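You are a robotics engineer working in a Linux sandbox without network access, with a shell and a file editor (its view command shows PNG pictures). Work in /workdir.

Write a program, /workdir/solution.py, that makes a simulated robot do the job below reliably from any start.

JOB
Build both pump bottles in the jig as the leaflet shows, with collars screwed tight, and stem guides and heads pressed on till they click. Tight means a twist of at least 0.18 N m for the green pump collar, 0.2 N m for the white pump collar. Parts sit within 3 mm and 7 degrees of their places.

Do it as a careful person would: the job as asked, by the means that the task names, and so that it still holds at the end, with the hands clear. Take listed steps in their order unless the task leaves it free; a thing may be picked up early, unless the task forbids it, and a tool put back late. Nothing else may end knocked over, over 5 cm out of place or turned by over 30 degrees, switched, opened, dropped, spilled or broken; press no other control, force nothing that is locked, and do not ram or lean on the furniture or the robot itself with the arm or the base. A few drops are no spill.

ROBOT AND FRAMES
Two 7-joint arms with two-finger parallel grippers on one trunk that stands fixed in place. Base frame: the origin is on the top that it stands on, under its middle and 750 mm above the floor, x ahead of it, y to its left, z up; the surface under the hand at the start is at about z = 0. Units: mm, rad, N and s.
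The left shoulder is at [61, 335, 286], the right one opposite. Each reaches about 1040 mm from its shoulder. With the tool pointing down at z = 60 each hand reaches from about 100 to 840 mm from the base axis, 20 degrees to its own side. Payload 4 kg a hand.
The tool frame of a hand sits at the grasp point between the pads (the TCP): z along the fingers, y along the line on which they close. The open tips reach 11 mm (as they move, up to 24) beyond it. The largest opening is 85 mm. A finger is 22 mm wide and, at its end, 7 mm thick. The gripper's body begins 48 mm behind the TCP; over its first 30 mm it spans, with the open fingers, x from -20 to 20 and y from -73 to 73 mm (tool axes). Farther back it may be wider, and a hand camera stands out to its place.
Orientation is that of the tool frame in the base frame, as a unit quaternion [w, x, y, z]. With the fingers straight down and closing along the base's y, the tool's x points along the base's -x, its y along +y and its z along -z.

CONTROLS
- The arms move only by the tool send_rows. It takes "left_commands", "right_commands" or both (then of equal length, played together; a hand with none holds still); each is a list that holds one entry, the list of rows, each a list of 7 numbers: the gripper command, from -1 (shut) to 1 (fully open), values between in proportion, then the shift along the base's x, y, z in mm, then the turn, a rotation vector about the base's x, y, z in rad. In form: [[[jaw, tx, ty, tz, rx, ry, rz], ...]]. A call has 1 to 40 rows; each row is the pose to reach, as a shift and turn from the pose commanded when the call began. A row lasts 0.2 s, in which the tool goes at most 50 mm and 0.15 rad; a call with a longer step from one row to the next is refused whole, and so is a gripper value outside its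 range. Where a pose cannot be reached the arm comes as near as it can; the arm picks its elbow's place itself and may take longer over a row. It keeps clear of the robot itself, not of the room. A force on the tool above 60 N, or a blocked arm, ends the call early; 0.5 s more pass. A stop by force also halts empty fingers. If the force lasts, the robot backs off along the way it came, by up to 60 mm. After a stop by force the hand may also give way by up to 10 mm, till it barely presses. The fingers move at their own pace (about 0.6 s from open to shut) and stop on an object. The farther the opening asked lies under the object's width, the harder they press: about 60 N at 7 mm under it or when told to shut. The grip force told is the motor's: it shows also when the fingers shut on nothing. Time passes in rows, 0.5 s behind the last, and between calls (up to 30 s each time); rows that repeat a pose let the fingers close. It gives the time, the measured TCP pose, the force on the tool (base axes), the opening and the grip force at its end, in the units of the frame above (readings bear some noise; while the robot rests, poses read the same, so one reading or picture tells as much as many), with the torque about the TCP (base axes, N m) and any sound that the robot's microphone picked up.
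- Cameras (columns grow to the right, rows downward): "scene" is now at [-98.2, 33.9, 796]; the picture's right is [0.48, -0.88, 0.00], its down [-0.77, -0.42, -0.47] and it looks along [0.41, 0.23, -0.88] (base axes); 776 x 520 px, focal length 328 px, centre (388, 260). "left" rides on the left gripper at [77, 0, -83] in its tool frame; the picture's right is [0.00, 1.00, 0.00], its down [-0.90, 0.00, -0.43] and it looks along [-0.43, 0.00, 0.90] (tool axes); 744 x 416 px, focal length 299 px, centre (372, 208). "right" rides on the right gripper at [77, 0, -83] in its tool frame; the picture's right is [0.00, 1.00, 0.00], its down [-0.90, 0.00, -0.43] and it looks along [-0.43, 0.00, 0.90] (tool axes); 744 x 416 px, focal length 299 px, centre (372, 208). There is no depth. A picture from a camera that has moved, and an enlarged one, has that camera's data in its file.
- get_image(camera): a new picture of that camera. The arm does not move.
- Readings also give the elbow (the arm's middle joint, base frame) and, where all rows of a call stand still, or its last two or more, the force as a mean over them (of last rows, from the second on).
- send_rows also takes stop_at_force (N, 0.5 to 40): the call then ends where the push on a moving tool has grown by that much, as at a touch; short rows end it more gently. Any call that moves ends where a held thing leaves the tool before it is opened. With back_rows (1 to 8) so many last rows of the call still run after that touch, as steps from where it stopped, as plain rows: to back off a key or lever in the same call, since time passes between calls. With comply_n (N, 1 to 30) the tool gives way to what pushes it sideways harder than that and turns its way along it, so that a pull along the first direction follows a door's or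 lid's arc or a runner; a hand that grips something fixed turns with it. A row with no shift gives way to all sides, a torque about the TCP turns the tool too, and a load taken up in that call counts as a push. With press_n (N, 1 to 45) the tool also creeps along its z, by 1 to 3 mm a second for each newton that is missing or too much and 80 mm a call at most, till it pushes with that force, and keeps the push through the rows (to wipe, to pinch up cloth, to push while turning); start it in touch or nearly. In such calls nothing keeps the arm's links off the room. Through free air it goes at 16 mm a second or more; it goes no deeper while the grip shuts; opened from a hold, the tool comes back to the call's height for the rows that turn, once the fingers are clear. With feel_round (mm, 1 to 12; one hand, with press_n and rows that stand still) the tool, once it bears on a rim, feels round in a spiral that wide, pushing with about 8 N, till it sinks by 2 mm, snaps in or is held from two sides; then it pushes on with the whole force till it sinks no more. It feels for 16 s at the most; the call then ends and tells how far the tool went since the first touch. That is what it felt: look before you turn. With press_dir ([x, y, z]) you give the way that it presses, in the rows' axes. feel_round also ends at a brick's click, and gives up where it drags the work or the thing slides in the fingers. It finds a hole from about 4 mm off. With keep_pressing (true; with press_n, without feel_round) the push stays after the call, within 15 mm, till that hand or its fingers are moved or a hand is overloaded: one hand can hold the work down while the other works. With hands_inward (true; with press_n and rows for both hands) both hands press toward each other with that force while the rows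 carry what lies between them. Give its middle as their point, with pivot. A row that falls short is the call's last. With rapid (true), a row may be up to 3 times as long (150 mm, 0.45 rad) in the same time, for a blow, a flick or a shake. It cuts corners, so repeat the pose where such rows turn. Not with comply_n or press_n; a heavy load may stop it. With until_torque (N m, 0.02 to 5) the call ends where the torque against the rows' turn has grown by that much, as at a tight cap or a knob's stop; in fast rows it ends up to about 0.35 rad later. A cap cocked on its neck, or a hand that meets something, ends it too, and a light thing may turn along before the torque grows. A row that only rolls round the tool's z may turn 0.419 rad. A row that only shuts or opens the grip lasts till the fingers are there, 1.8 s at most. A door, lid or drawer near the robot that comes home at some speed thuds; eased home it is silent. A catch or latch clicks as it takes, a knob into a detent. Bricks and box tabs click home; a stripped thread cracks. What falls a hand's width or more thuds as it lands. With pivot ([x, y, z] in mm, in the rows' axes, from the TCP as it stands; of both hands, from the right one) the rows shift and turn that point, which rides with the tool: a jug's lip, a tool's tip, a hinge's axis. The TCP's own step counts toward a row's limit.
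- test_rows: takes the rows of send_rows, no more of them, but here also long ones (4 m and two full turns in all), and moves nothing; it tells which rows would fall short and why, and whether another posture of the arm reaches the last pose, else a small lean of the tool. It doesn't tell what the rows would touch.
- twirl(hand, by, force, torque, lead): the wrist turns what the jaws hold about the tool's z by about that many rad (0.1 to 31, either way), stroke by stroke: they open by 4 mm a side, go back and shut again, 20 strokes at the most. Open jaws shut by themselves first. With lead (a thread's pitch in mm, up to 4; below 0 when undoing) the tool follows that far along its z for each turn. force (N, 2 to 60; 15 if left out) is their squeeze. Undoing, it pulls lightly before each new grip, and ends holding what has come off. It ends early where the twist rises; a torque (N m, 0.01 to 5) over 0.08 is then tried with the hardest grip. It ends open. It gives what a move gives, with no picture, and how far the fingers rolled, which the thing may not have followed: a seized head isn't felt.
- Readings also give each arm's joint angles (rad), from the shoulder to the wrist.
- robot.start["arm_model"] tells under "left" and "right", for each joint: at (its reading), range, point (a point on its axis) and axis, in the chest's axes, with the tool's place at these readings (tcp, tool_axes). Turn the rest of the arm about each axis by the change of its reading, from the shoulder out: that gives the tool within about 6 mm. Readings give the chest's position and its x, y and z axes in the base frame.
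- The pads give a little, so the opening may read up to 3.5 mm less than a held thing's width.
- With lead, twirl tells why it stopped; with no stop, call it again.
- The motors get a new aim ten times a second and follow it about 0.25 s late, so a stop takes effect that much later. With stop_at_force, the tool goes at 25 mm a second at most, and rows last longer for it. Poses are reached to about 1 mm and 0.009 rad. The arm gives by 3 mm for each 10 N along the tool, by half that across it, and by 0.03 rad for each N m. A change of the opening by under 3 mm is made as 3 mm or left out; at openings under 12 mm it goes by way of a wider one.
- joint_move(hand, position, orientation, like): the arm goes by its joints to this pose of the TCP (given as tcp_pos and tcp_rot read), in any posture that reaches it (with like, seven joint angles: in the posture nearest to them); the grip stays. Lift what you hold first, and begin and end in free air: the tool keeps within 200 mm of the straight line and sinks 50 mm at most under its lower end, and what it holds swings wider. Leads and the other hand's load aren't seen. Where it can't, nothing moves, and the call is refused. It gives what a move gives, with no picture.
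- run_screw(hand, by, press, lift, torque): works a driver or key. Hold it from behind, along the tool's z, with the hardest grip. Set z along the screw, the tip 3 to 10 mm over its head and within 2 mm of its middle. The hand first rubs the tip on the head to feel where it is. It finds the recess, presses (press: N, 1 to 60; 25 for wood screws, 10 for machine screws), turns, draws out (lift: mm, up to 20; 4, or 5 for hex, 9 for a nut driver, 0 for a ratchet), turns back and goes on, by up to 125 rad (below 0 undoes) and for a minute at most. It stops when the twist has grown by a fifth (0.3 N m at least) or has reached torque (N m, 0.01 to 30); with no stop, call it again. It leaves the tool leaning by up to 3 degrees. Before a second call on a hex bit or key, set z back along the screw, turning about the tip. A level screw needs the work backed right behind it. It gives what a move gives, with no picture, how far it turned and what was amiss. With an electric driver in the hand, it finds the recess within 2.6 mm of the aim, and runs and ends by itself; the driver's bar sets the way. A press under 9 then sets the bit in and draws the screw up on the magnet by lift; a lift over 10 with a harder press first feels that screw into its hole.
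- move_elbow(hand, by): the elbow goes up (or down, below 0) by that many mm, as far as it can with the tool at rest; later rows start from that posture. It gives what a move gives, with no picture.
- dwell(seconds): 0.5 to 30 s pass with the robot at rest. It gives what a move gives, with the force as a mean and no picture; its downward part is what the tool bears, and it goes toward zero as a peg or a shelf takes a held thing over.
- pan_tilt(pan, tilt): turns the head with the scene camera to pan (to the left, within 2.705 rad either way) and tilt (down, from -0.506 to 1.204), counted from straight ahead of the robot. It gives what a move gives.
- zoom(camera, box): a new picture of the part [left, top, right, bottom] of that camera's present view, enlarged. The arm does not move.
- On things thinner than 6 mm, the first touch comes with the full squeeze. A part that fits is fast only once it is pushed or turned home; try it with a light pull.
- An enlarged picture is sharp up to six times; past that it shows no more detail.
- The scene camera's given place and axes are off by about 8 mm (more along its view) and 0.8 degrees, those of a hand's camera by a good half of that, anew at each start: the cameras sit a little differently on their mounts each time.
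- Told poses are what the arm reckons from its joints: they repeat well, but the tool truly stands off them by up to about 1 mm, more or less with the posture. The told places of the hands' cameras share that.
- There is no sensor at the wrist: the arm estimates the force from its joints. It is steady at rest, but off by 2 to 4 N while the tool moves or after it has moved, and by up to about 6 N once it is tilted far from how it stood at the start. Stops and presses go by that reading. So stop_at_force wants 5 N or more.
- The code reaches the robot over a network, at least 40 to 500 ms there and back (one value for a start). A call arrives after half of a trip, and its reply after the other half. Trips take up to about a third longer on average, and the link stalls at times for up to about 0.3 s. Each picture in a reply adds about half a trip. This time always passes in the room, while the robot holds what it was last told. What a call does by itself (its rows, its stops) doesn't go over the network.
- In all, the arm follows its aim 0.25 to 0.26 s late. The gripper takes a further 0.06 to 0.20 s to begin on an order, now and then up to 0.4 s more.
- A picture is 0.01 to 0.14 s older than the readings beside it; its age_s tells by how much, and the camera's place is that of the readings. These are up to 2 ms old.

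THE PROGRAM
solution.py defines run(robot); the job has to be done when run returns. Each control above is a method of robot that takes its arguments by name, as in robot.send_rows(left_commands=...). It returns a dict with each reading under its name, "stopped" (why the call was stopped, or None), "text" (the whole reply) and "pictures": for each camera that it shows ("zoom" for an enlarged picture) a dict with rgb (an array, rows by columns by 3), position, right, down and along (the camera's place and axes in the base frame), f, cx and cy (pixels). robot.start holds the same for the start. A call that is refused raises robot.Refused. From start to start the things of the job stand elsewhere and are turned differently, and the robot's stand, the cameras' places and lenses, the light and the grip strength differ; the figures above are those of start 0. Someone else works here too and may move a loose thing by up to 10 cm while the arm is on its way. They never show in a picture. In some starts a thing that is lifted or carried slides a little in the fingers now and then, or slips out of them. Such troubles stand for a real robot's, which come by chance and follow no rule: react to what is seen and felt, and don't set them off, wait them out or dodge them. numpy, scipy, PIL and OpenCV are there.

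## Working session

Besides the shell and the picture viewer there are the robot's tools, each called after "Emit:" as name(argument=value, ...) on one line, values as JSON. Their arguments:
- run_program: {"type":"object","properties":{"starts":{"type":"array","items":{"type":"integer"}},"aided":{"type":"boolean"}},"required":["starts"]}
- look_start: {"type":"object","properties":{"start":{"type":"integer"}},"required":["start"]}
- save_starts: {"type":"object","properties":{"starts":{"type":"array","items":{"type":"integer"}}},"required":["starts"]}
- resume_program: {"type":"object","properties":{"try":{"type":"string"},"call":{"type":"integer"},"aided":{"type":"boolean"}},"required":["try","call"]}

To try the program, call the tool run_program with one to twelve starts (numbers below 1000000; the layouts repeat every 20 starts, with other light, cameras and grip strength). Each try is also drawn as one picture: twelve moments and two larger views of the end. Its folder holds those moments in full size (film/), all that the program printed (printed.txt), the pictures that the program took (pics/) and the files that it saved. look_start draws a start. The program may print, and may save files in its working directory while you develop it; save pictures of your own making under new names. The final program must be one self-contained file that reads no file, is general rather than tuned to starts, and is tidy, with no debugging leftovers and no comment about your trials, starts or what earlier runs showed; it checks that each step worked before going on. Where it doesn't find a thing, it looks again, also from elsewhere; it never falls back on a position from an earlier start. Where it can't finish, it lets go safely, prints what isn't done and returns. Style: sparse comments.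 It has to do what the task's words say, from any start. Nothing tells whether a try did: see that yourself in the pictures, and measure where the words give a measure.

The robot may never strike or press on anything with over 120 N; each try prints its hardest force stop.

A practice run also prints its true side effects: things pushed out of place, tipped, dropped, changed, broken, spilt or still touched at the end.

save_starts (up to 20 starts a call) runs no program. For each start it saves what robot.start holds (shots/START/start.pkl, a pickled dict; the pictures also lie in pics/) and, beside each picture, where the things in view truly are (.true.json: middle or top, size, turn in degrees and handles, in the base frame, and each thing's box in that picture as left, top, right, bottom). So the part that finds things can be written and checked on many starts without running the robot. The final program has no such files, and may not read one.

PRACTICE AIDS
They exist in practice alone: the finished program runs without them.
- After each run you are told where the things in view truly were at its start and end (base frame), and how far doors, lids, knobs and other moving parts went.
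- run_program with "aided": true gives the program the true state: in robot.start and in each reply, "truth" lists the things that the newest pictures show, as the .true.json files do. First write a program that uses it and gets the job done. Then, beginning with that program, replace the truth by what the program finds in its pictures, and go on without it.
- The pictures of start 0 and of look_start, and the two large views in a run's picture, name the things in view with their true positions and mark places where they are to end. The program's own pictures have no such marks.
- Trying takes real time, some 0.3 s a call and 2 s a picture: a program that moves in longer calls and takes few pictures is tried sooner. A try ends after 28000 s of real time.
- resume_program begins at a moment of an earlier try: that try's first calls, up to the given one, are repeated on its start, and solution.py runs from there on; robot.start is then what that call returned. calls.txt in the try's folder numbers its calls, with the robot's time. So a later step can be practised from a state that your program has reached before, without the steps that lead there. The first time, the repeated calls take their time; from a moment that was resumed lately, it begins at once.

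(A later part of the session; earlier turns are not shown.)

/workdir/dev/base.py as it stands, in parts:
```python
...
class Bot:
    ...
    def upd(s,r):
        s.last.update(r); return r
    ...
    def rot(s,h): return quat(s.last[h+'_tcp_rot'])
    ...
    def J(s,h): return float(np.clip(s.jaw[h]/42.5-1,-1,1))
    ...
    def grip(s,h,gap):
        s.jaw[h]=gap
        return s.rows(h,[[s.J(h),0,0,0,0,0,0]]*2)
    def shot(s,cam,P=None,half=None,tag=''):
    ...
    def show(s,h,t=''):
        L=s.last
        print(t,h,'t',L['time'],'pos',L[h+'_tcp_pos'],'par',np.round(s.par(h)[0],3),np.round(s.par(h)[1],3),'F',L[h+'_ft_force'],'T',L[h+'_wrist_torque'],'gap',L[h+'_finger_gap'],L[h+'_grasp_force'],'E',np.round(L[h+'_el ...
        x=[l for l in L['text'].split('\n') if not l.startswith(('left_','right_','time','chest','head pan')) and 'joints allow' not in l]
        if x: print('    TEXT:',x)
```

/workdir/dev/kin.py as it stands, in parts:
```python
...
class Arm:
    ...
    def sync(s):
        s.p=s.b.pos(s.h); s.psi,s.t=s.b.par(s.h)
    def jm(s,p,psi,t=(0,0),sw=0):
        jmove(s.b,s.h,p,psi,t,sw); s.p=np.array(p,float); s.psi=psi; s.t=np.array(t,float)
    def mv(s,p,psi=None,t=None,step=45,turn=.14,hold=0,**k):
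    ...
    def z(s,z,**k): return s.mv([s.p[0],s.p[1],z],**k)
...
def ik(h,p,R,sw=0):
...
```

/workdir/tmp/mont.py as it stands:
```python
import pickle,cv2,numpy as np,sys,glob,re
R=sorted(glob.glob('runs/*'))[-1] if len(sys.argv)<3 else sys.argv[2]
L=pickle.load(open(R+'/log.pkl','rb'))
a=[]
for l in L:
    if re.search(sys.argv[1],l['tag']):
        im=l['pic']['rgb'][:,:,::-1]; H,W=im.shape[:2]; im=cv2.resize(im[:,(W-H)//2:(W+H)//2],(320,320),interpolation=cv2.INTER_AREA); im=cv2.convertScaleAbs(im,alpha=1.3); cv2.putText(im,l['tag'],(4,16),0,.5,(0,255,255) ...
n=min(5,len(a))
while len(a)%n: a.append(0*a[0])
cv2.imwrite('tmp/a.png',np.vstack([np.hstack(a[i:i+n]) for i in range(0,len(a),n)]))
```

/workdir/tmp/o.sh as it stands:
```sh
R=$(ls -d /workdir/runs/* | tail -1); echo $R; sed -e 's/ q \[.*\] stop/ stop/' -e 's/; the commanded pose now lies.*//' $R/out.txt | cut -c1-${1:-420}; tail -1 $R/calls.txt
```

```bash
cd /workdir; sh tmp/o.sh 330; python tmp/mont.py 'sc|hold'
```

```text
/workdir/runs/014_start19
pre left t 209.5 pos [272.0, 338.4, 105.8] par -1.418 [-0.82 -0.12] F [1.4, -0.3, 0.0] T [-0.11, 0.08, -0.15] gap 84.8 0.1 E [310. 454. 601.] stop None
at left t 210.9 pos [277.0, 298.1, 69.3] par -1.418 [-0.82 -0.12] F [3.2, 1.4, 1.0] T [0.02, 0.41, -0.46] gap 84.8 0.0 E [345. 457. 568.] stop None
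held left t 213.0 pos [277.3, 298.7, 70.3] par -1.416 [-0.82 -0.12] F [3.1, 1.5, 3.3] T [0.03, 0.36, -0.35] gap 57.6 56.9 E [344. 457. 569.] stop None
over right t 222.1 pos [277.6, 297.1, 215.1] par -1.198 [-0. -0.] F [2.2, -0.2, 0.5] T [0.02, 0.26, -0.23] gap 42.4 0.0 E [181.  -2. 520.] stop None
down right t 224.5 pos [277.7, 296.7, 143.6] par -1.198 [-0. -0.] F [1.3, -1.4, 0.2] T [0.28, 0.1, -0.27] gap 42.4 0.0 E [184.   3. 512.] stop None
grip right t 226.8 pos [277.7, 296.9, 143.1] par -1.201 [-0. -0.] F [1.0, -0.8, -0.1] T [0.43, -0.29, -0.34] gap 29.1 57.2 E [184.   3. 512.] stop None
    [('bottle', -83.0, [8.0, 130.0]), ('collar', 59.0, [115.0, 133.0]), ('mp jig', -90.0, [0.0, 32.0])] [-0.15, 0.82, -0.16] [3.6, 1.4, 6.4]
roll right t 229.7 pos [277.7, 297.0, 143.2] par -1.204 [ 0. -0.] F [2.4, 1.1, 0.6] T [-0.09, 0.5, -0.53] gap 29.1 56.1 E [184.   3. 512.] stop None
roll right t 231.7 pos [277.6, 297.1, 143.3] par -1.283 [-0. -0.] F [0.9, 0.6, -0.8] T [-0.18, -0.11, -0.11] gap 28.8 56.6 E [182.   3. 512.] stop None
    [('bottle', -83.0, [8.0, 130.0]), ('collar', 58.0, [115.0, 133.0]), ('mp jig', -90.0, [0.0, 32.0])] [0.45, 0.05, -0.34] [1.5, -1.0, 4.8]
roll right t 234.2 pos [277.5, 297.2, 143.4] par -1.361 [-0. -0.] F [1.4, 0.5, -0.4] T [0.1, -0.41, 0.4] gap 28.4 56.8 E [180.   4. 511.] stop None
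    [('bottle', -84.0, [8.0, 130.0]), ('collar', 57.0, [115.0, 133.0]), ('mp jig', -90.0, [0.0, 32.0])] [0.09, 0.51, -0.66] [1.7, -0.1, 5.3]
roll right t 236.6 pos [277.5, 297.4, 143.4] par -1.442 [ 0. -0.] F [2.6, -0.9, 2.1] T [0.34, 0.44, 0.58] gap 28.8 56.9 E [179.   5. 512.] stop None
    [('bottle', -85.0, [8.0, 130.0]), ('collar', 56.0, [115.0, 133.0]), ('mp jig', -90.0, [0.0, 32.0])] [-0.1, -0.25, -0.83] [1.0, -0.3, 4.5]
roll right t 239.2 pos [277.4, 297.7, 143.5] par -1.531 [ 0. -0.] F [3.1, -1.4, 1.9] T [0.4, 0.2, 0.72] gap 29.1 56.3 E [177.   5. 512.] stop None
    [('bottle', -84.0, [8.0, 130.0]), ('collar', 56.0, [115.0, 133.0]), ('mp jig', -90.0, [0.0, 32.0])] [0.0, 0.17, -0.92] [1.3, -0.3, 4.6]
roll right t 241.6 pos [277.7, 297.1, 143.5] par -1.632 [ 0. -0.] F [1.1, -0.9, 0.1] T [0.23, -0.3, 0.49] gap 29.1 57.0 E [175.   5. 513.] stop None
    [('bottle', -84.0, [8.0, 130.0]), ('collar', 57.0, [115.0, 133.0]), ('mp jig', -90.0, [0.0, 32.0])] [0.11, 0.28, -0.68] [0.8, -0.6, 4.7]
roll right t 244.1 pos [277.6, 297.4, 143.6] par -1.724 [ 0. -0.] F [2.4, -1.2, -0.7] T [0.1, 0.11, 0.56] gap 29.1 56.6 E [173.   6. 513.] stop None
    [('bottle', -84.0, [8.0, 130.0]), ('collar', 57.0, [115.0, 133.0]), ('mp jig', -90.0, [0.0, 32.0])] [-0.01, 0.2, -0.6] [0.8, -0.2, 4.3]
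roll right t 246.5 pos [277.7, 297.2, 143.7] par -1.82 [ 0. -0.] F [1.3, -2.9, -0.2] T [0.43, -0.03, 0.12] gap 28.8 56.2 E [171.   6. 513.] stop None
    [('bottle', -84.0, [8.0, 130.0]), ('collar', 58.0, [115.0, 133.0]), ('mp jig', -90.0, [0.0, 32.0])] [-0.22, 0.33, -0.27] [1.0, 0.1, 3.7]
roll right t 248.9 pos [277.7, 297.5, 143.8] par -1.899 [ 0.01 -0.  ] F [3.6, -0.9, -0.1] T [0.23, 0.28, 0.68] gap 28.4 56.5 E [170.   7. 513.] stop None
    [('bottle', -84.0, [8.0, 130.0]), ('collar', 57.0, [115.0, 133.0]), ('mp jig', -90.0, [0.0, 32.0])] [0.33, -0.18, -0.89] [0.6, -1.1, 4.7]
roll right t 251.4 pos [277.8, 297.6, 143.8] par -1.984 [ 0. -0.] F [2.4, -0.5, 1.0] T [0.02, -0.21, 0.76] gap 28.8 56.3 E [169.   8. 512.] stop None
    [('bottle', -85.0, [8.0, 130.0]), ('collar', 56.0, [115.0, 133.0]), ('mp jig', -90.0, [0.0, 32.0])] [0.3, 0.4, -1.17] [2.1, -1.0, 5.0]
roll right t 253.8 pos [277.8, 297.7, 143.8] par -2.071 [ 0. -0.] F [3.2, -0.6, 1.5] T [0.03, 0.27, 0.69] gap 29.1 56.4 E [167.   8. 512.] stop None
    [('bottle', -85.0, [8.0, 130.0]), ('collar', 56.0, [115.0, 133.0]), ('mp jig', -90.0, [0.0, 32.0])] [0.18, -0.1, -1.17] [1.3, -0.5, 5.1]
roll right t 256.3 pos [277.6, 296.9, 143.8] par -2.17 [0. 0.] F [2.2, 0.3, -0.1] T [0.03, 0.31, 0.49] gap 29.1 56.6 E [165.   9. 512.] stop None
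    [('bottle', -84.0, [8.0, 130.0]), ('collar', 56.0, [115.0, 133.0]), ('mp jig', -90.0, [0.0, 32.0])] [0.01, -0.05, -1.0] [1.3, -0.2, 5.1]
roll right t 258.8 pos [277.2, 296.6, 143.8] par -2.264 [ 0. -0.] F [0.9, -1.1, 0.0] T [-0.05, 0.2, 0.53] gap 29.1 56.3 E [163.   9. 513.] stop None
    [('bottle', -84.0, [8.0, 130.0]), ('collar', 56.0, [115.0, 133.0]), ('mp jig', -90.0, [0.0, 32.0])] [-0.08, 0.18, -0.9] [2.1, 0.7, 5.1]
164 259.1 s zoom
```

View /workdir/tmp/a.png

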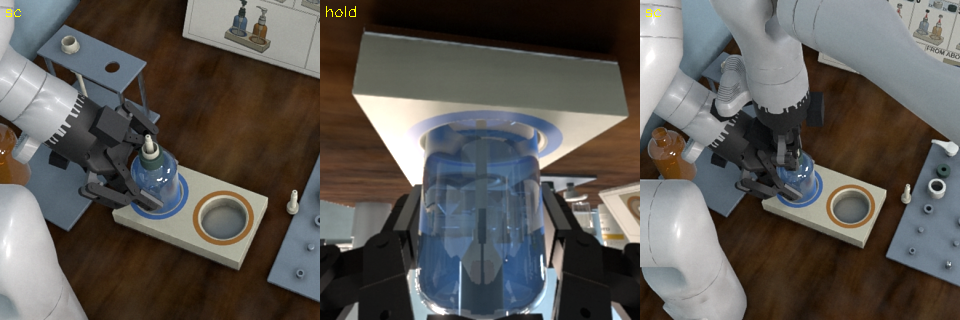

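```bash
cd /workdir
head -14 runs/014_start19/calls.txt | tail -3; sed -n 127,142p runs/014_start19/calls.txt
cat > dev/e7.py <<'E'
def go(b):
    b.jaw['left']=0; b.jaw['right']=0
    S=np.array([277.8,297.])
    def roll(h,d,dz=0,hold=0,turn=.41,**k):
        n=int(np.ceil(abs(d)/turn))
        rows=[[b.J(h),0,0,dz*i/n,0,0,d*i/n] for i in range(1,n+1)]
        r=b.rows(h,rows+rows[-1:]*hold,**k); b.show(h,'roll'); return r
    def tr(h,tag='tw',z=135):
        b.shot(h,[*S,z],35,tag); print('   ',[(t['name'][-6:],t['centre'],t['yaw'],t['foot_top_z']) for t in b.lasttruth if abs(t['centre'][0]-278)<8 and abs(t['centre'][1]-297)<25])
    h='right'
    roll(h,.15,hold=4); tr(h); roll(h,.5,hold=4); tr(h)
    b.upd(b.r.twirl(hand=h,by=-1.2,force=30,torque=.35,lead=4)); b.show(h,'twirl'); tr(h)
    b.jaw[h]=42; B=Arm(b,h); B.t=np.zeros(2); B.z(215)
    A=Arm(b,'left'); b.grip('left',80); A.mv(A.p-b.rot('left')[:,2]*60+[0,0,10]); A.mv(A.p+[40,-20,130]); b.show('left','away')
    def pick(name,P,zt,gap,psi,up):
        B.jm([*P,zt+100],psi); b.grip(h,gap); B.z(zt+24); b.grip(h,0); b.show(h,name+' grip'); B.z(up); b.shot(h,B.p-[0,0,22],30,name+'hand')
    pick('guide',(412,85),11.5,34,-1.57,220)
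    B.jm([*S,215],-1.57); B.z(201); tr(h,'gpre',165)
    B.z(160,step=5,stop_at_force=6); b.show(h,'touch'); tr(h,'gtouch')
    for f in (10,20,30,40):
        r=b.rows(h,[[-1,0,0,0,0,0,0]]*5,press_n=f,keep_pressing=True); b.show(h,'press%d'%f); tr(h,'gp')
        if 'click' in r['text']: break
    b.rows(h,[[-1,0,0,.3*b.last['right_ft_force'][2],0,0,0]]); b.grip(h,34); B.sync(); B.t=np.zeros(2); B.z(215); tr(h,'gpost',150)
    pick('head',(452,24.5),24,36,-1.57,230)
    B.jm([*S,225],-1.57); B.z(210); tr(h,'hpre',170)
    B.z(175,step=5,stop_at_force=6); b.show(h,'touch'); tr(h,'htouch',170)
    for f in (10,20,30,40):
        r=b.rows(h,[[-1,0,0,0,0,0,0]]*5,press_n=f,keep_pressing=True); b.show(h,'press%d'%f); tr(h,'hp',160)
        if 'click' in r['text']: break
    b.rows(h,[[-1,0,0,.3*b.last['right_ft_force'][2],0,0,0]]); b.show(h,'ease'); b.grip(h,36); B.sync(); B.t=np.zeros(2); B.z(240); tr(h,'hpost',165); b.shot('scene',[*S,120],100,'sc')
E
cat dev/base.py dev/kin.py dev/e7.py > solution.py; python -m py_compile solution.py
```

```text
12 27.2 s send_rows
13 27.5 s zoom
14 27.9 s zoom
127 206.8 s joint_move
128 209.5 s joint_move
129 210.9 s send_rows
130 213.0 s send_rows
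131 213.3 s get_image
132 213.8 s zoom
133 214.2 s get_image
134 216.7 s send_rows
135 222.1 s joint_move
136 224.5 s send_rows
137 226.8 s send_rows
138 227.1 s zoom
139 227.6 s zoom
140 229.7 s send_rows
141 231.7 s send_rows
142 232.0 s zoom
```

Emit:
resume_program(try="014_start19", call=137, aided=true)

```text
start 19: the program crashed; ended at 263 s after 17 calls; force stops 0; side effects: none; picture: runs/015_start19/film.png
truly, at the start (base frame, mm): empty blue bottle middle [238.0, 424.0, 67.0], turned -7.0 degrees; pump chamber middle [390.0, 478.0, 78.0], turned -7.0 degrees; valve ball middle [252.0, 85.0, 17.0], turned 0.0 degrees; pump spring middle [325.0, -14.0, 15.0], turned 59.0 degrees; pump piston middle [337.0, 127.0, 27.0], turned 39.0 degrees; empty brown bottle middle [234.0, 508.0, 67.0], turned -25.0 degrees; pump chamber middle [382.0, 408.0, 78.0], turned -7.0 degrees; valve ball middle [252.0, 25.0, 17.0], turned 0.0 degrees; pump spring middle [279.0, 69.0, 21.0], turned -128.0 degrees; pump piston middle [322.0, 58.0, 33.0], turned 148.0 degrees; green pump collar middle [372.0, 25.0, 15.0], turned 0.0 degrees; green stem guide middle [412.0, 85.0, 12.0], turned 0.0 degrees; green spout head middle [452.0, 37.0, 23.0], turned -90.0 degrees; white pump collar middle [372.0, 85.0, 15.0], turned 0.0 degrees; white stem guide middle [448.0, -23.0, 6.0], turned 114.0 degrees; white spout head middle [452.0, 97.0, 23.0], turned -90.0 degrees
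truly, at the end (base frame, mm): empty blue bottle middle [277.0, 297.0, 69.0], turned -83.0 degrees; pump chamber middle [390.0, 478.0, 78.0], turned -7.0 degrees; pump spring middle [325.0, -14.0, 15.0], turned 59.0 degrees; pump piston middle [337.0, 127.0, 27.0], turned 39.0 degrees; empty brown bottle middle [234.0, 507.0, 67.0], turned -25.0 degrees; pump chamber middle [277.0, 296.0, 79.0], turned -175.0 degrees; valve ball middle [254.0, 27.0, 17.0], turned -1.0 degrees; pump piston middle [277.0, 296.0, 140.0], turned 65.0 degrees; green pump collar middle [277.0, 297.0, 124.0], turned 60.0 degrees; green stem guide middle [408.0, 86.0, 12.0], turned -1.0 degrees; green spout head middle [453.0, 38.0, 23.0], turned -90.0 degrees; white pump collar middle [368.0, 86.0, 15.0], turned 2.0 degrees; white stem guide middle [448.0, -23.0, 6.0], turned 114.0 degrees; white spout head middle [454.0, 98.0, 23.0], turned -89.0 degrees; pump parts board middle [354.0, 61.0, 10.0], turned -90.0 degrees; pump jig middle [278.0, 250.0, 16.0], turned -90.0 degrees
Traceback (most recent call last):
  File "solution.py", line 108, in run
    try: go(b)
         ~~^^^
  File "solution.py", line 144, in go
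    B.jm([*S,215],-1.57); B.z(201); tr(h,'gpre',165)
    ~~~~^^^^^^^^^^^^^^^^
  File "solution.py", line 93, in jm
    jmove(s.b,s.h,p,psi,t,sw); s.p=np.array(p,float); s.psi=psi; s.t=np.array(t,float)
    ~~~~~^^^^^^^^^^^^^^^^^^^^
  File "solution.py", line 85, in jmove
    r=b.upd(b.r.joint_move(hand=h,position=[float(v) for v in p],orientation=[float(q[3]),*map(float,q[:3])],like=[float(v) for v in like]))
            ~~~~~~~~~~~~~~^^^^^^^^^^^^^^^^^^^^^^^^^^^^^^^^^^^^^^^^^^^^^^^^^^^^^^^^^^^^^^^^^^^^^^^^^^^^^^^^^^^^^^^^^^^^^^^^^^^^^^^^^^^^^^^^^
Refused: it found no way there; nothing moved
```

```bash
cd /workdir; sh tmp/o.sh 400; python tmp/mont.py '^[gh]|sc'
```

```text
/workdir/runs/015_start19
roll right t 228.6 pos [278.0, 296.8, 143.3] par -1.071 [-0.   -0.01] F [2.5, -1.1, -0.1] T [0.03, 0.29, -0.71] gap 29.1 56.5 E [186.   2. 512.] stop None
    [('bottle', [277.0, 297.0, 69.0], -82.0, [8.0, 130.0]), ('hamber', [277.0, 297.0, 79.0], -174.0, [16.0, 142.0]), ('piston', [277.0, 297.0, 140.0], 66.0, [113.0, 167.0]), ('collar', [277.0, 297.0, 124.0], 61.0, [115.0, 133.0])]
roll right t 231.2 pos [278.8, 296.8, 143.6] par -0.572 [ 0. -0.] F [5.6, -0.7, 0.5] T [-0.35, 0.4, -0.81] gap 29.1 56.7 E [228. -10. 502.] stop None
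    [('bottle', [277.0, 297.0, 69.0], -82.0, [8.0, 130.0]), ('hamber', [277.0, 297.0, 80.0], -174.0, [17.0, 143.0]), ('piston', [276.0, 297.0, 141.0], 66.0, [114.0, 168.0]), ('collar', [276.0, 297.0, 124.0], 61.0, [115.0, 134.0])]
twirl right t 243.9 pos [295.1, 294.8, 141.7] par -0.086 [-0.02  0.06] F [5.7, -6.6, 0.7] T [0.18, 0.53, -0.16] gap 42.8 0.0 E [250.  -7. 477.] stop the twist at the wrist rose to the torque asked for
    TEXT: ['fingers rolled: -0.035', 'strokes: 2', 'stopped: the twist at the wrist rose to the torque asked for']
    [('bottle', [277.0, 299.0, 69.0], -83.0, [8.0, 131.0]), ('hamber', [277.0, 299.0, 80.0], -175.0, [17.0, 143.0]), ('piston', [277.0, 300.0, 141.0], 65.0, [114.0, 168.0]), ('collar', [277.0, 300.0, 124.0], 60.0, [115.0, 134.0])]
away left t 251.5 pos [309.6, 326.9, 244.1] par -1.409 [-0.84 -0.14] F [-3.6, 12.2, -22.6] T [-1.1, -0.21, -0.34] gap 80.0 0.0 E [187. 367. 685.] stop None
guide grip right t 260.7 pos [414.3, 86.2, 42.4] par -1.569 [ 0.01 -0.01] F [2.1, -2.8, 11.6] T [0.19, 0.08, 0.02] gap 0.0 47.0 E [272. -98. 566.] stop None
153 262.3 s zoom
```

View /workdir/tmp/a.png

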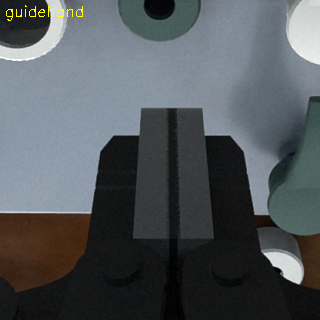

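```bash
cd /workdir
python - <<'E'
s=open('dev/e7.py').read()
i=s.index("    roll(h,.15"); j=s.index("    def pick")
s=s[:i]+"""    b.grip(h,42); B=Arm(b,h); B.t=np.zeros(2); B.z(215); B.mv([300,120,220])
    A=Arm(b,'left'); b.grip('left',80); A.mv(A.p-b.rot('left')[:,2]*55); A.mv(A.p+[0,0,70]); A.jm([420,480,300],-2.2); b.show('left','away')
"""+s[j:]
s=s.replace("pick('guide',(412,85),11.5,34,-1.57,220)","pick('guide',(412,85),11.5,34,-.3,220)").replace("pick('head',(452,24.5),24,36,-1.57,230)","pick('head',(452,24.5),24,34,-1.57,230)")
open('dev/e7.py','w').write(s)
E
cat dev/base.py dev/kin.py dev/e7.py > solution.py; python -m py_compile solution.py
```

```text
(no output)
```

Emit:
resume_program(try="014_start19", call=137, aided=true)

```text
start 19: the program ran to its end; ended at 307 s after 55 calls; force stops 0; side effects: none; picture: runs/016_start19/film.png
truly, at the start (base frame, mm): empty blue bottle middle [238.0, 424.0, 67.0], turned -7.0 degrees; pump chamber middle [390.0, 478.0, 78.0], turned -7.0 degrees; valve ball middle [252.0, 85.0, 17.0], turned 0.0 degrees; pump spring middle [325.0, -14.0, 15.0], turned 59.0 degrees; pump piston middle [337.0, 127.0, 27.0], turned 39.0 degrees; empty brown bottle middle [234.0, 508.0, 67.0], turned -25.0 degrees; pump chamber middle [382.0, 408.0, 78.0], turned -7.0 degrees; valve ball middle [252.0, 25.0, 17.0], turned 0.0 degrees; pump spring middle [279.0, 69.0, 21.0], turned -128.0 degrees; pump piston middle [322.0, 58.0, 33.0], turned 148.0 degrees; green pump collar middle [372.0, 25.0, 15.0], turned 0.0 degrees; green stem guide middle [412.0, 85.0, 12.0], turned 0.0 degrees; green spout head middle [452.0, 37.0, 23.0], turned -90.0 degrees; white pump collar middle [372.0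, 85.0, 15.0], turned 0.0 degrees; white stem guide middle [448.0, -23.0, 6.0], turned 114.0 degrees; white spout head middle [452.0, 97.0, 23.0], turned -90.0 degrees
truly, at the end (base frame, mm): empty blue bottle middle [278.0, 296.0, 69.0], turned -82.0 degrees; pump chamber middle [390.0, 478.0, 78.0], turned -7.0 degrees; pump spring middle [325.0, -14.0, 15.0], turned 59.0 degrees; pump piston middle [337.0, 127.0, 27.0], turned 39.0 degrees; empty brown bottle middle [234.0, 507.0, 67.0], turned -25.0 degrees; pump chamber middle [278.0, 296.0, 79.0], turned -174.0 degrees; valve ball middle [251.0, 26.0, 17.0], turned -1.0 degrees; pump piston middle [278.0, 296.0, 141.0], turned 66.0 degrees; green pump collar middle [278.0, 296.0, 124.0], turned 60.0 degrees; green stem guide middle [278.0, 296.0, 140.0], turned -73.0 degrees; green spout head middle [278.0, 314.0, 164.0], turned -93.0 degrees; white pump collar middle [371.0, 85.0, 15.0], turned 0.0 degrees; white stem guide middle [448.0, -23.0, 6.0], turned 114.0 degrees; white spout head middle [451.0, 96.0, 23.0], turned -90.0 degrees; pump jig middle [278.0, 250.0, 16.0], turned -90.0 degrees; chamber board middle [311.0, 453.0, 64.0], turned -97.0 degrees
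truly, parts that move: green pump head slides from 0 (shut) to 11 (open) mm: -0 at the start, -0 to -0 on the way, -0 at the end; pink spray button slides from 0 (shut) to 6 (open) mm: -0 at the start, -0 to -0 on the way, -0 at the end
```

```bash
cd /workdir; sh tmp/o.sh 400; python tmp/mont.py '^[gh]|sc'
```

```text
/workdir/runs/016_start19
away left t 239.2 pos [420.7, 479.8, 300.6] par -2.201 [ 0. -0.] F [-0.1, 0.4, -1.1] T [-0.2, 0.14, 0.0] gap 80.0 0.1 E [140. 367. 697.] stop None
guide grip right t 248.5 pos [411.6, 84.9, 35.5] par -0.299 [-0. -0.] F [2.0, -0.2, 1.0] T [0.26, 0.16, -0.05] gap 23.2 57.0 E [273. -95. 562.] stop None
    [('bottle', [277.0, 297.0, 69.0], -83.0, [8.0, 130.0]), ('hamber', [277.0, 296.0, 79.0], -175.0, [16.0, 142.0]), ('piston', [277.0, 296.0, 140.0], 65.0, [113.0, 167.0]), ('collar', [277.0, 297.0, 124.0], 59.0, [115.0, 133.0]), (' guide', [277.0, 295.0, 178.0], -74.0, [172.0, 184.0])]
touch right t 262.4 pos [278.0, 297.3, 164.6] par -1.568 [-0.  0.] F [1.2, -0.8, 3.6] T [0.16, 0.18, -0.31] gap 23.2 57.0 E [183.   1. 515.] stop stopped in row 9 (right hand): the force on the tool changed by as much as was asked
    TEXT: ["stopped in row 9 (right hand): the force on the tool changed by as much as was asked
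    [('bottle', [277.0, 297.0, 69.0], -83.0, [8.0, 130.0]), ('hamber', [277.0, 296.0, 79.0], -175.0, [16.0, 142.0]), ('piston', [277.0, 296.0, 140.0], 65.0, [113.0, 167.0]), ('collar', [277.0, 297.0, 124.0], 59.0, [115.0, 133.0]), (' guide', [277.0, 296.0, 141.0], -74.0, [135.0, 147.0])]
press10 right t 264.6 pos [277.9, 297.5, 164.4] par -1.568 [0. 0.] F [0.7, -0.7, 8.8] T [0.15, 0.16, -0.21] gap 23.2 56.1 E [182.   0. 516.] stop None
    [('bottle', [277.0, 297.0, 69.0], -83.0, [8.0, 129.0]), ('hamber', [277.0, 296.0, 79.0], -175.0, [16.0, 142.0]), ('piston', [277.0, 296.0, 140.0], 65.0, [113.0, 167.0]), ('collar', [277.0, 297.0, 124.0], 59.0, [115.0, 133.0]), (' guide', [277.0, 296.0, 141.0], -74.0, [135.0, 147.0])]
press20 right t 266.9 pos [278.3, 298.2, 164.0] par -1.568 [ 0.01 -0.  ] F [-0.2, -2.3, 19.7] T [-0.07, 0.16, -0.24] gap 23.2 56.7 E [182.   0. 517.] stop None
    [('bottle', [277.0, 297.0, 69.0], -83.0, [8.0, 129.0]), ('hamber', [277.0, 297.0, 79.0], -175.0, [16.0, 142.0]), ('piston', [277.0, 297.0, 140.0], 65.0, [113.0, 167.0]), ('collar', [277.0, 298.0, 124.0], 59.0, [114.0, 133.0]), (' guide', [277.0, 297.0, 141.0], -74.0, [134.0, 147.0])]
press30 right t 269.1 pos [278.6, 299.5, 163.2] par -1.568 [ 0.01 -0.  ] F [-0.9, -4.6, 28.5] T [-0.23, 0.04, -0.18] gap 23.2 56.2 E [182.  -1. 518.] stop None
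    TEXT: ['heard: snap']
    [('bottle', [278.0, 298.0, 69.0], -83.0, [8.0, 130.0]), ('hamber', [278.0, 298.0, 80.0], -175.0, [16.0, 143.0]), ('piston', [278.0, 298.0, 140.0], 65.0, [113.0, 168.0]), ('collar', [278.0, 299.0, 124.0], 59.0, [115.0, 133.0]), (' guide', [278.0, 298.0, 140.0], -74.0, [134.0, 146.0])]
press40 right t 271.4 pos [279.1, 299.9, 161.9] par -1.568 [ 0.02 -0.01] F [-0.8, -7.0, 38.7] T [-0.04, 0.11, -0.18] gap 23.2 56.9 E [182.  -2. 520.] stop None
    [('bottle', [278.0, 298.0, 69.0], -82.0, [8.0, 130.0]), ('hamber', [278.0, 298.0, 80.0], -174.0, [16.0, 143.0]), ('piston', [278.0, 299.0, 141.0], 66.0, [113.0, 168.0]), ('collar', [278.0, 299.0, 124.0], 60.0, [115.0, 133.0]), (' guide', [278.0, 299.0, 140.0], -73.0, [134.0, 146.0])]
    [('bottle', [278.0, 296.0, 69.0], -82.0, [8.0, 130.0]), ('hamber', [278.0, 296.0, 79.0], -174.0, [16.0, 142.0]), ('piston', [278.0, 296.0, 140.0], 66.0, [113.0, 167.0]), ('collar', [278.0, 296.0, 124.0], 60.0, [115.0, 133.0]), (' guide', [278.0, 296.0, 140.0], -73.0, [134.0, 146.0])]
head grip right t 283.5 pos [452.6, 24.1, 48.2] par -1.568 [-0.  0.] F [0.0, -0.3, 1.2] T [-0.11, -0.17, -0.04] gap 24.0 56.6 E [ 294. -135.  576.] stop None
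    [('bottle', [278.0, 296.0, 69.0], -82.0, [8.0, 130.0]), ('hamber', [278.0, 296.0, 79.0], -174.0, [16.0, 142.0]), ('piston', [278.0, 296.0, 140.0], 66.0, [113.0, 167.0]), ('collar', [278.0, 296.0, 124.0], 60.0, [115.0, 133.0]), (' guide', [278.0, 296.0, 140.0], -73.0, [134.0, 146.0]), ('t head', [277.0, 310.0, 185.0], -91.0, [174.0, 197.0])]
touch right t 292.0 pos [277.9, 297.5, 203.6] par -1.568 [0. 0.] F [1.2, -1.8, 1.8] T [0.35, 0.07, -0.04] gap 24.0 56.5 E [185.  -3. 520.] stop stopped in row 4 (right hand): the force on the tool changed by as much as was asked
    TEXT: ["stopped in row 4 (right hand): the force on the tool changed by as much as was asked
    [('bottle', [278.0, 296.0, 69.0], -82.0, [8.0, 130.0]), ('hamber', [278.0, 296.0, 79.0], -174.0, [16.0, 142.0]), ('piston', [277.0, 296.0, 140.0], 66.0, [113.0, 167.0]), ('collar', [278.0, 296.0, 124.0], 60.0, [115.0, 133.0]), (' guide', [278.0, 296.0, 140.0], -73.0, [134.0, 146.0]), ('t head', [277.0, 311.0, 179.0], -91.0, [167.0, 190.0])]
press10 right t 294.2 pos [278.7, 297.8, 203.5] par -1.568 [ 0.01 -0.  ] F [0.8, -1.9, 9.2] T [0.23, 0.15, 0.04] gap 24.0 56.7 E [185.  -5. 522.] stop None
    [('bottle', [278.0, 296.0, 69.0], -82.0, [8.0, 130.0]), ('hamber', [278.0, 296.0, 79.0], -174.0, [16.0, 142.0]), ('piston', [278.0, 297.0, 140.0], 66.0, [113.0, 167.0]), ('collar', [278.0, 297.0, 124.0], 60.0, [115.0, 133.0]), (' guide', [278.0, 296.0, 140.0], -73.0, [134.0, 146.0]), ('t head', [278.0, 311.0, 178.0], -91.0, [167.0, 190.0])]
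press20 right t 296.5 pos [278.6, 298.9, 202.8] par -1.568 [ 0.02 -0.  ] F [0.7, -2.6, 18.9] T [0.23, 0.09, -0.03] gap 24.0 56.5 E [185.  -6. 524.] stop None
    [('bottle', [278.0, 297.0, 69.0], -82.0, [8.0, 129.0]), ('hamber', [278.0, 296.0, 79.0], -174.0, [16.0, 142.0]), ('piston', [278.0, 297.0, 140.0], 66.0, [113.0, 167.0]), ('collar', [278.0, 297.0, 124.0], 60.0, [115.0, 133.0]), (' guide', [278.0, 296.0, 140.0], -73.0, [134.0, 146.0]), ('t head', [278.0, 312.0, 177.0], -91.0, [165.0, 190.0])]
press30 right t 298.8 pos [278.1, 302.6, 195.9] par -1.565 [ 0.03 -0.01] F [0.5, 3.0, 27.7] T [0.24, 0.02, -0.12] gap 24.0 57.0 E [184.  -8. 526.] stop None
    [('bottle', [278.0, 296.0, 69.0], -82.0, [8.0, 130.0]), ('hamber', [278.0, 295.0, 79.0], -174.0, [16.0, 142.0]), ('piston', [278.0, 295.0, 140.0], 66.0, [113.0, 167.0]), ('collar', [278.0, 296.0, 124.0], 60.0, [115.0, 133.0]), (' guide', [278.0, 295.0, 140.0], -73.0, [134.0, 146.0]), ('t head', [278.0, 310.0, 166.0], -92.0, [143.0, 189.0])]
press40 right t 301.1 pos [278.3, 306.7, 193.5] par -1.565 [ 0.05 -0.01] F [2.9, 4.2, 37.1] T [0.56, 0.28, -0.03] gap 24.0 56.1 E [184.  -9. 528.] stop None
    [('bottle', [278.0, 296.0, 69.0], -82.0, [8.0, 129.0]), ('hamber', [278.0, 295.0, 79.0], -175.0, [16.0, 142.0]), ('piston', [278.0, 295.0, 140.0], 65.0, [112.0, 167.0]), ('collar', [278.0, 296.0, 124.0], 60.0, [115.0, 133.0]), (' guide', [278.0, 295.0, 140.0], -73.0, [134.0, 146.0]), ('t head', [278.0, 312.0, 164.0], -93.0, [139.0, 189.0])]
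ease right t 302.5 pos [277.9, 304.5, 192.1] par -1.565 [ 0.04 -0.01] F [2.4, 6.8, 25.1] T [0.21, 0.31, 0.02] gap 24.0 56.6 E [184.  -8. 526.] stop None
    [('bottle', [278.0, 296.0, 69.0], -82.0, [8.0, 130.0]), ('hamber', [278.0, 296.0, 79.0], -174.0, [16.0, 142.0]), ('piston', [278.0, 296.0, 141.0], 66.0, [113.0, 168.0]), ('collar', [278.0, 296.0, 124.0], 60.0, [115.0, 133.0]), (' guide', [278.0, 296.0, 140.0], -73.0, [134.0, 146.0]), ('t head', [278.0, 314.0, 164.0], -93.0, [139.0, 190.0])]
192 307.1 s zoom
```

View /workdir/tmp/a.png

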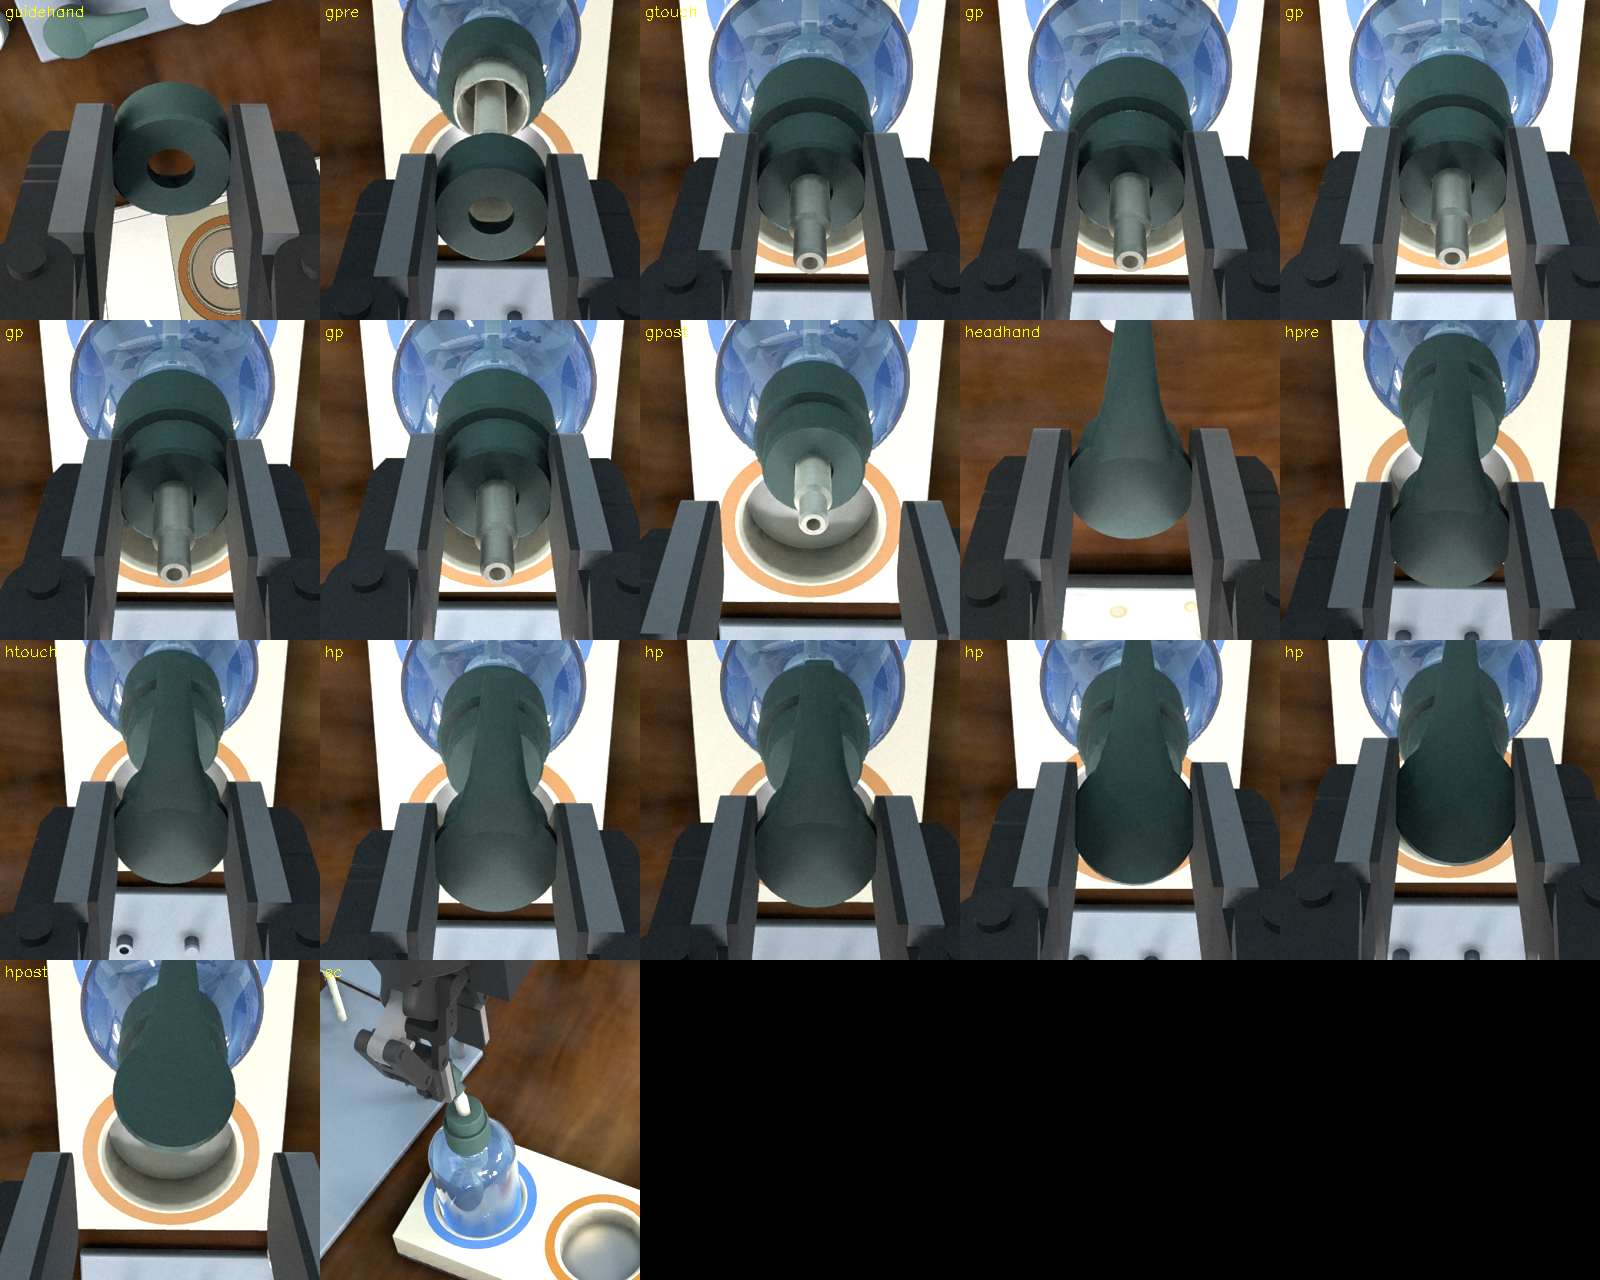

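```bash
cd /workdir
sed -n 170,184p runs/016_start19/calls.txt
cat > dev/e8.py <<'E'
def go(b):
    b.jaw['left']=80; b.jaw['right']=0
    S=np.array([277.8,297.]); h='right'
    def tr(h,tag='tw',z=135):
        b.shot(h,[*S,z],35,tag); print('   ',[(t['name'][-6:],t['centre'],t['yaw'],t['foot_top_z']) for t in b.lasttruth if abs(t['centre'][0]-278)<8 and abs(t['centre'][1]-297)<25])
    r=b.rows(h,[[-1,0,0,0,0,0,0]]*3,press_n=10,feel_round=4); b.show(h,'feel'); tr(h,'hp',160)
    for f in (20,30,40):
        r=b.rows(h,[[-1,0,0,0,0,0,0]]*5,press_n=f,keep_pressing=True); b.show(h,'press%d'%f); tr(h,'hp',160)
        if 'heard' in r['text']: break
    b.rows(h,[[-1,0,0,.3*b.last['right_ft_force'][2],0,0,0]]); b.show(h,'ease'); b.grip(h,36); B=Arm(b,h); B.t=np.zeros(2); B.z(240); tr(h,'hpost',165); b.shot('scene',[*S,120],100,'sc')
E
cat dev/base.py dev/kin.py dev/e8.py > solution.py; python -m py_compile solution.py
```

```text
170 281.9 s send_rows
171 283.5 s send_rows
172 285.4 s send_rows
173 285.8 s zoom
174 288.9 s joint_move
175 289.9 s send_rows
176 290.2 s zoom
177 292.0 s send_rows
178 292.3 s zoom
179 294.2 s send_rows
180 294.6 s zoom
181 296.5 s send_rows
182 296.8 s zoom
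183 298.8 s send_rows
184 299.1 s zoom
```

Emit:
resume_program(try="016_start19", call=177, aided=true)

```text
start 19: the program ran to its end; ended at 323 s after 14 calls; force stops 0; side effects: none; picture: runs/017_start19/film.png
truly, at the start (base frame, mm): empty blue bottle middle [238.0, 424.0, 67.0], turned -7.0 degrees; pump chamber middle [390.0, 478.0, 78.0], turned -7.0 degrees; valve ball middle [252.0, 85.0, 17.0], turned 0.0 degrees; pump spring middle [325.0, -14.0, 15.0], turned 59.0 degrees; pump piston middle [337.0, 127.0, 27.0], turned 39.0 degrees; empty brown bottle middle [234.0, 508.0, 67.0], turned -25.0 degrees; pump chamber middle [382.0, 408.0, 78.0], turned -7.0 degrees; valve ball middle [252.0, 25.0, 17.0], turned 0.0 degrees; pump spring middle [279.0, 69.0, 21.0], turned -128.0 degrees; pump piston middle [322.0, 58.0, 33.0], turned 148.0 degrees; green pump collar middle [372.0, 25.0, 15.0], turned 0.0 degrees; green stem guide middle [412.0, 85.0, 12.0], turned 0.0 degrees; green spout head middle [452.0, 37.0, 23.0], turned -90.0 degrees; white pump collar middle [372.0, 85.0, 15.0], turned 0.0 degrees; white stem guide middle [448.0, -23.0, 6.0], turned 114.0 degrees; white spout head middle [452.0, 97.0, 23.0], turned -90.0 degrees
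truly, at the end (base frame, mm): empty blue bottle middle [277.0, 297.0, 69.0], turned -81.0 degrees; pump chamber middle [390.0, 478.0, 78.0], turned -7.0 degrees; pump spring middle [325.0, -14.0, 15.0], turned 59.0 degrees; pump piston middle [337.0, 127.0, 27.0], turned 39.0 degrees; empty brown bottle middle [234.0, 507.0, 67.0], turned -25.0 degrees; pump chamber middle [278.0, 296.0, 79.0], turned -174.0 degrees; valve ball middle [251.0, 26.0, 17.0], turned -1.0 degrees; pump piston middle [278.0, 296.0, 141.0], turned 67.0 degrees; green pump collar middle [277.0, 297.0, 124.0], turned 60.0 degrees; green stem guide middle [278.0, 296.0, 140.0], turned -72.0 degrees; green spout head middle [278.0, 314.0, 165.0], turned -94.0 degrees; white pump collar middle [371.0, 85.0, 15.0], turned 0.0 degrees; white stem guide middle [448.0, -23.0, 6.0], turned 114.0 degrees; white spout head middle [451.0, 96.0, 23.0], turned -90.0 degrees; pump jig middle [278.0, 250.0, 16.0], turned -90.0 degrees; chamber board middle [311.0, 453.0, 64.0], turned -97.0 degrees
truly, parts that move: green pump head slides from 0 (shut) to 11 (open) mm: -0 at the start, -0 to -0 on the way, -0 at the end; pink spray button slides from 0 (shut) to 6 (open) mm: -0 at the start, -0 to -0 on the way, -0 at the end
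```

```bash
cd /workdir; sh tmp/o.sh 500; python tmp/mont.py '^[gh]|sc'
```

```text
/workdir/runs/017_start19
feel right t 309.6 pos [279.2, 296.9, 203.2] par -1.578 [ 0. -0.] F [1.5, -2.1, 7.8] T [0.31, 0.18, -0.06] gap 24.0 56.5 E [186.  -4. 521.] stop None
    TEXT: ['the right tool went since the first touch: [0.9, -0.5, -0.3]']
    [('bottle', [278.0, 297.0, 69.0], -82.0, [8.0, 129.0]), ('hamber', [278.0, 297.0, 79.0], -175.0, [16.0, 142.0]), ('piston', [278.0, 297.0, 140.0], 67.0, [113.0, 167.0]), ('collar', [278.0, 297.0, 124.0], 59.0, [115.0, 133.0]), (' guide', [278.0, 297.0, 140.0], -73.0, [134.0, 146.0]), ('t head', [279.0, 310.0, 178.0], -91.0, [167.0, 189.0])]
press20 right t 311.8 pos [279.4, 299.3, 200.7] par -1.569 [ 0.02 -0.  ] F [0.9, -1.1, 13.1] T [0.61, 0.21, -0.01] gap 24.0 56.5 E [185.  -7. 524.] stop None
    [('bottle', [278.0, 297.0, 69.0], -82.0, [8.0, 130.0]), ('hamber', [278.0, 296.0, 79.0], -175.0, [16.0, 142.0]), ('piston', [278.0, 296.0, 140.0], 68.0, [112.0, 167.0]), ('collar', [278.0, 297.0, 124.0], 59.0, [115.0, 133.0]), (' guide', [278.0, 296.0, 140.0], -73.0, [134.0, 146.0]), ('t head', [278.0, 310.0, 171.0], -91.0, [152.0, 189.0])]
press30 right t 314.1 pos [279.3, 302.2, 196.8] par -1.568 [ 0.03 -0.01] F [0.3, -0.3, 28.4] T [0.48, 0.17, -0.11] gap 24.0 56.9 E [185.  -8. 527.] stop None
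    [('bottle', [278.0, 297.0, 69.0], -82.0, [8.0, 129.0]), ('hamber', [278.0, 296.0, 79.0], -175.0, [16.0, 142.0]), ('piston', [278.0, 296.0, 140.0], 68.0, [112.0, 167.0]), ('collar', [278.0, 297.0, 124.0], 59.0, [115.0, 133.0]), (' guide', [278.0, 296.0, 140.0], -73.0, [134.0, 146.0]), ('t head', [279.0, 311.0, 168.0], -91.0, [147.0, 189.0])]
press40 right t 316.3 pos [279.9, 305.8, 194.0] par -1.568 [ 0.05 -0.01] F [-0.9, 3.5, 37.3] T [0.48, 0.13, -0.09] gap 24.0 56.5 E [185. -10. 528.] stop None
    [('bottle', [278.0, 296.0, 69.0], -82.0, [8.0, 129.0]), ('hamber', [278.0, 296.0, 79.0], -175.0, [16.0, 142.0]), ('piston', [279.0, 296.0, 140.0], 68.0, [113.0, 167.0]), ('collar', [278.0, 296.0, 124.0], 59.0, [115.0, 133.0]), (' guide', [278.0, 296.0, 140.0], -73.0, [134.0, 146.0]), ('t head', [280.0, 312.0, 165.0], -92.0, [141.0, 189.0])]
ease right t 317.8 pos [279.7, 304.0, 194.1] par -1.568 [ 0.04 -0.01] F [1.0, 4.6, 24.7] T [0.6, -0.04, -0.13] gap 24.4 56.5 E [185.  -9. 528.] stop None
    [('bottle', [277.0, 297.0, 69.0], -81.0, [8.0, 130.0]), ('hamber', [278.0, 296.0, 79.0], -174.0, [16.0, 142.0]), ('piston', [278.0, 296.0, 141.0], 67.0, [113.0, 168.0]), ('collar', [277.0, 297.0, 124.0], 60.0, [115.0, 133.0]), (' guide', [278.0, 296.0, 140.0], -72.0, [134.0, 146.0]), ('t head', [278.0, 314.0, 165.0], -94.0, [141.0, 190.0])]
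191 322.7 s zoom
```

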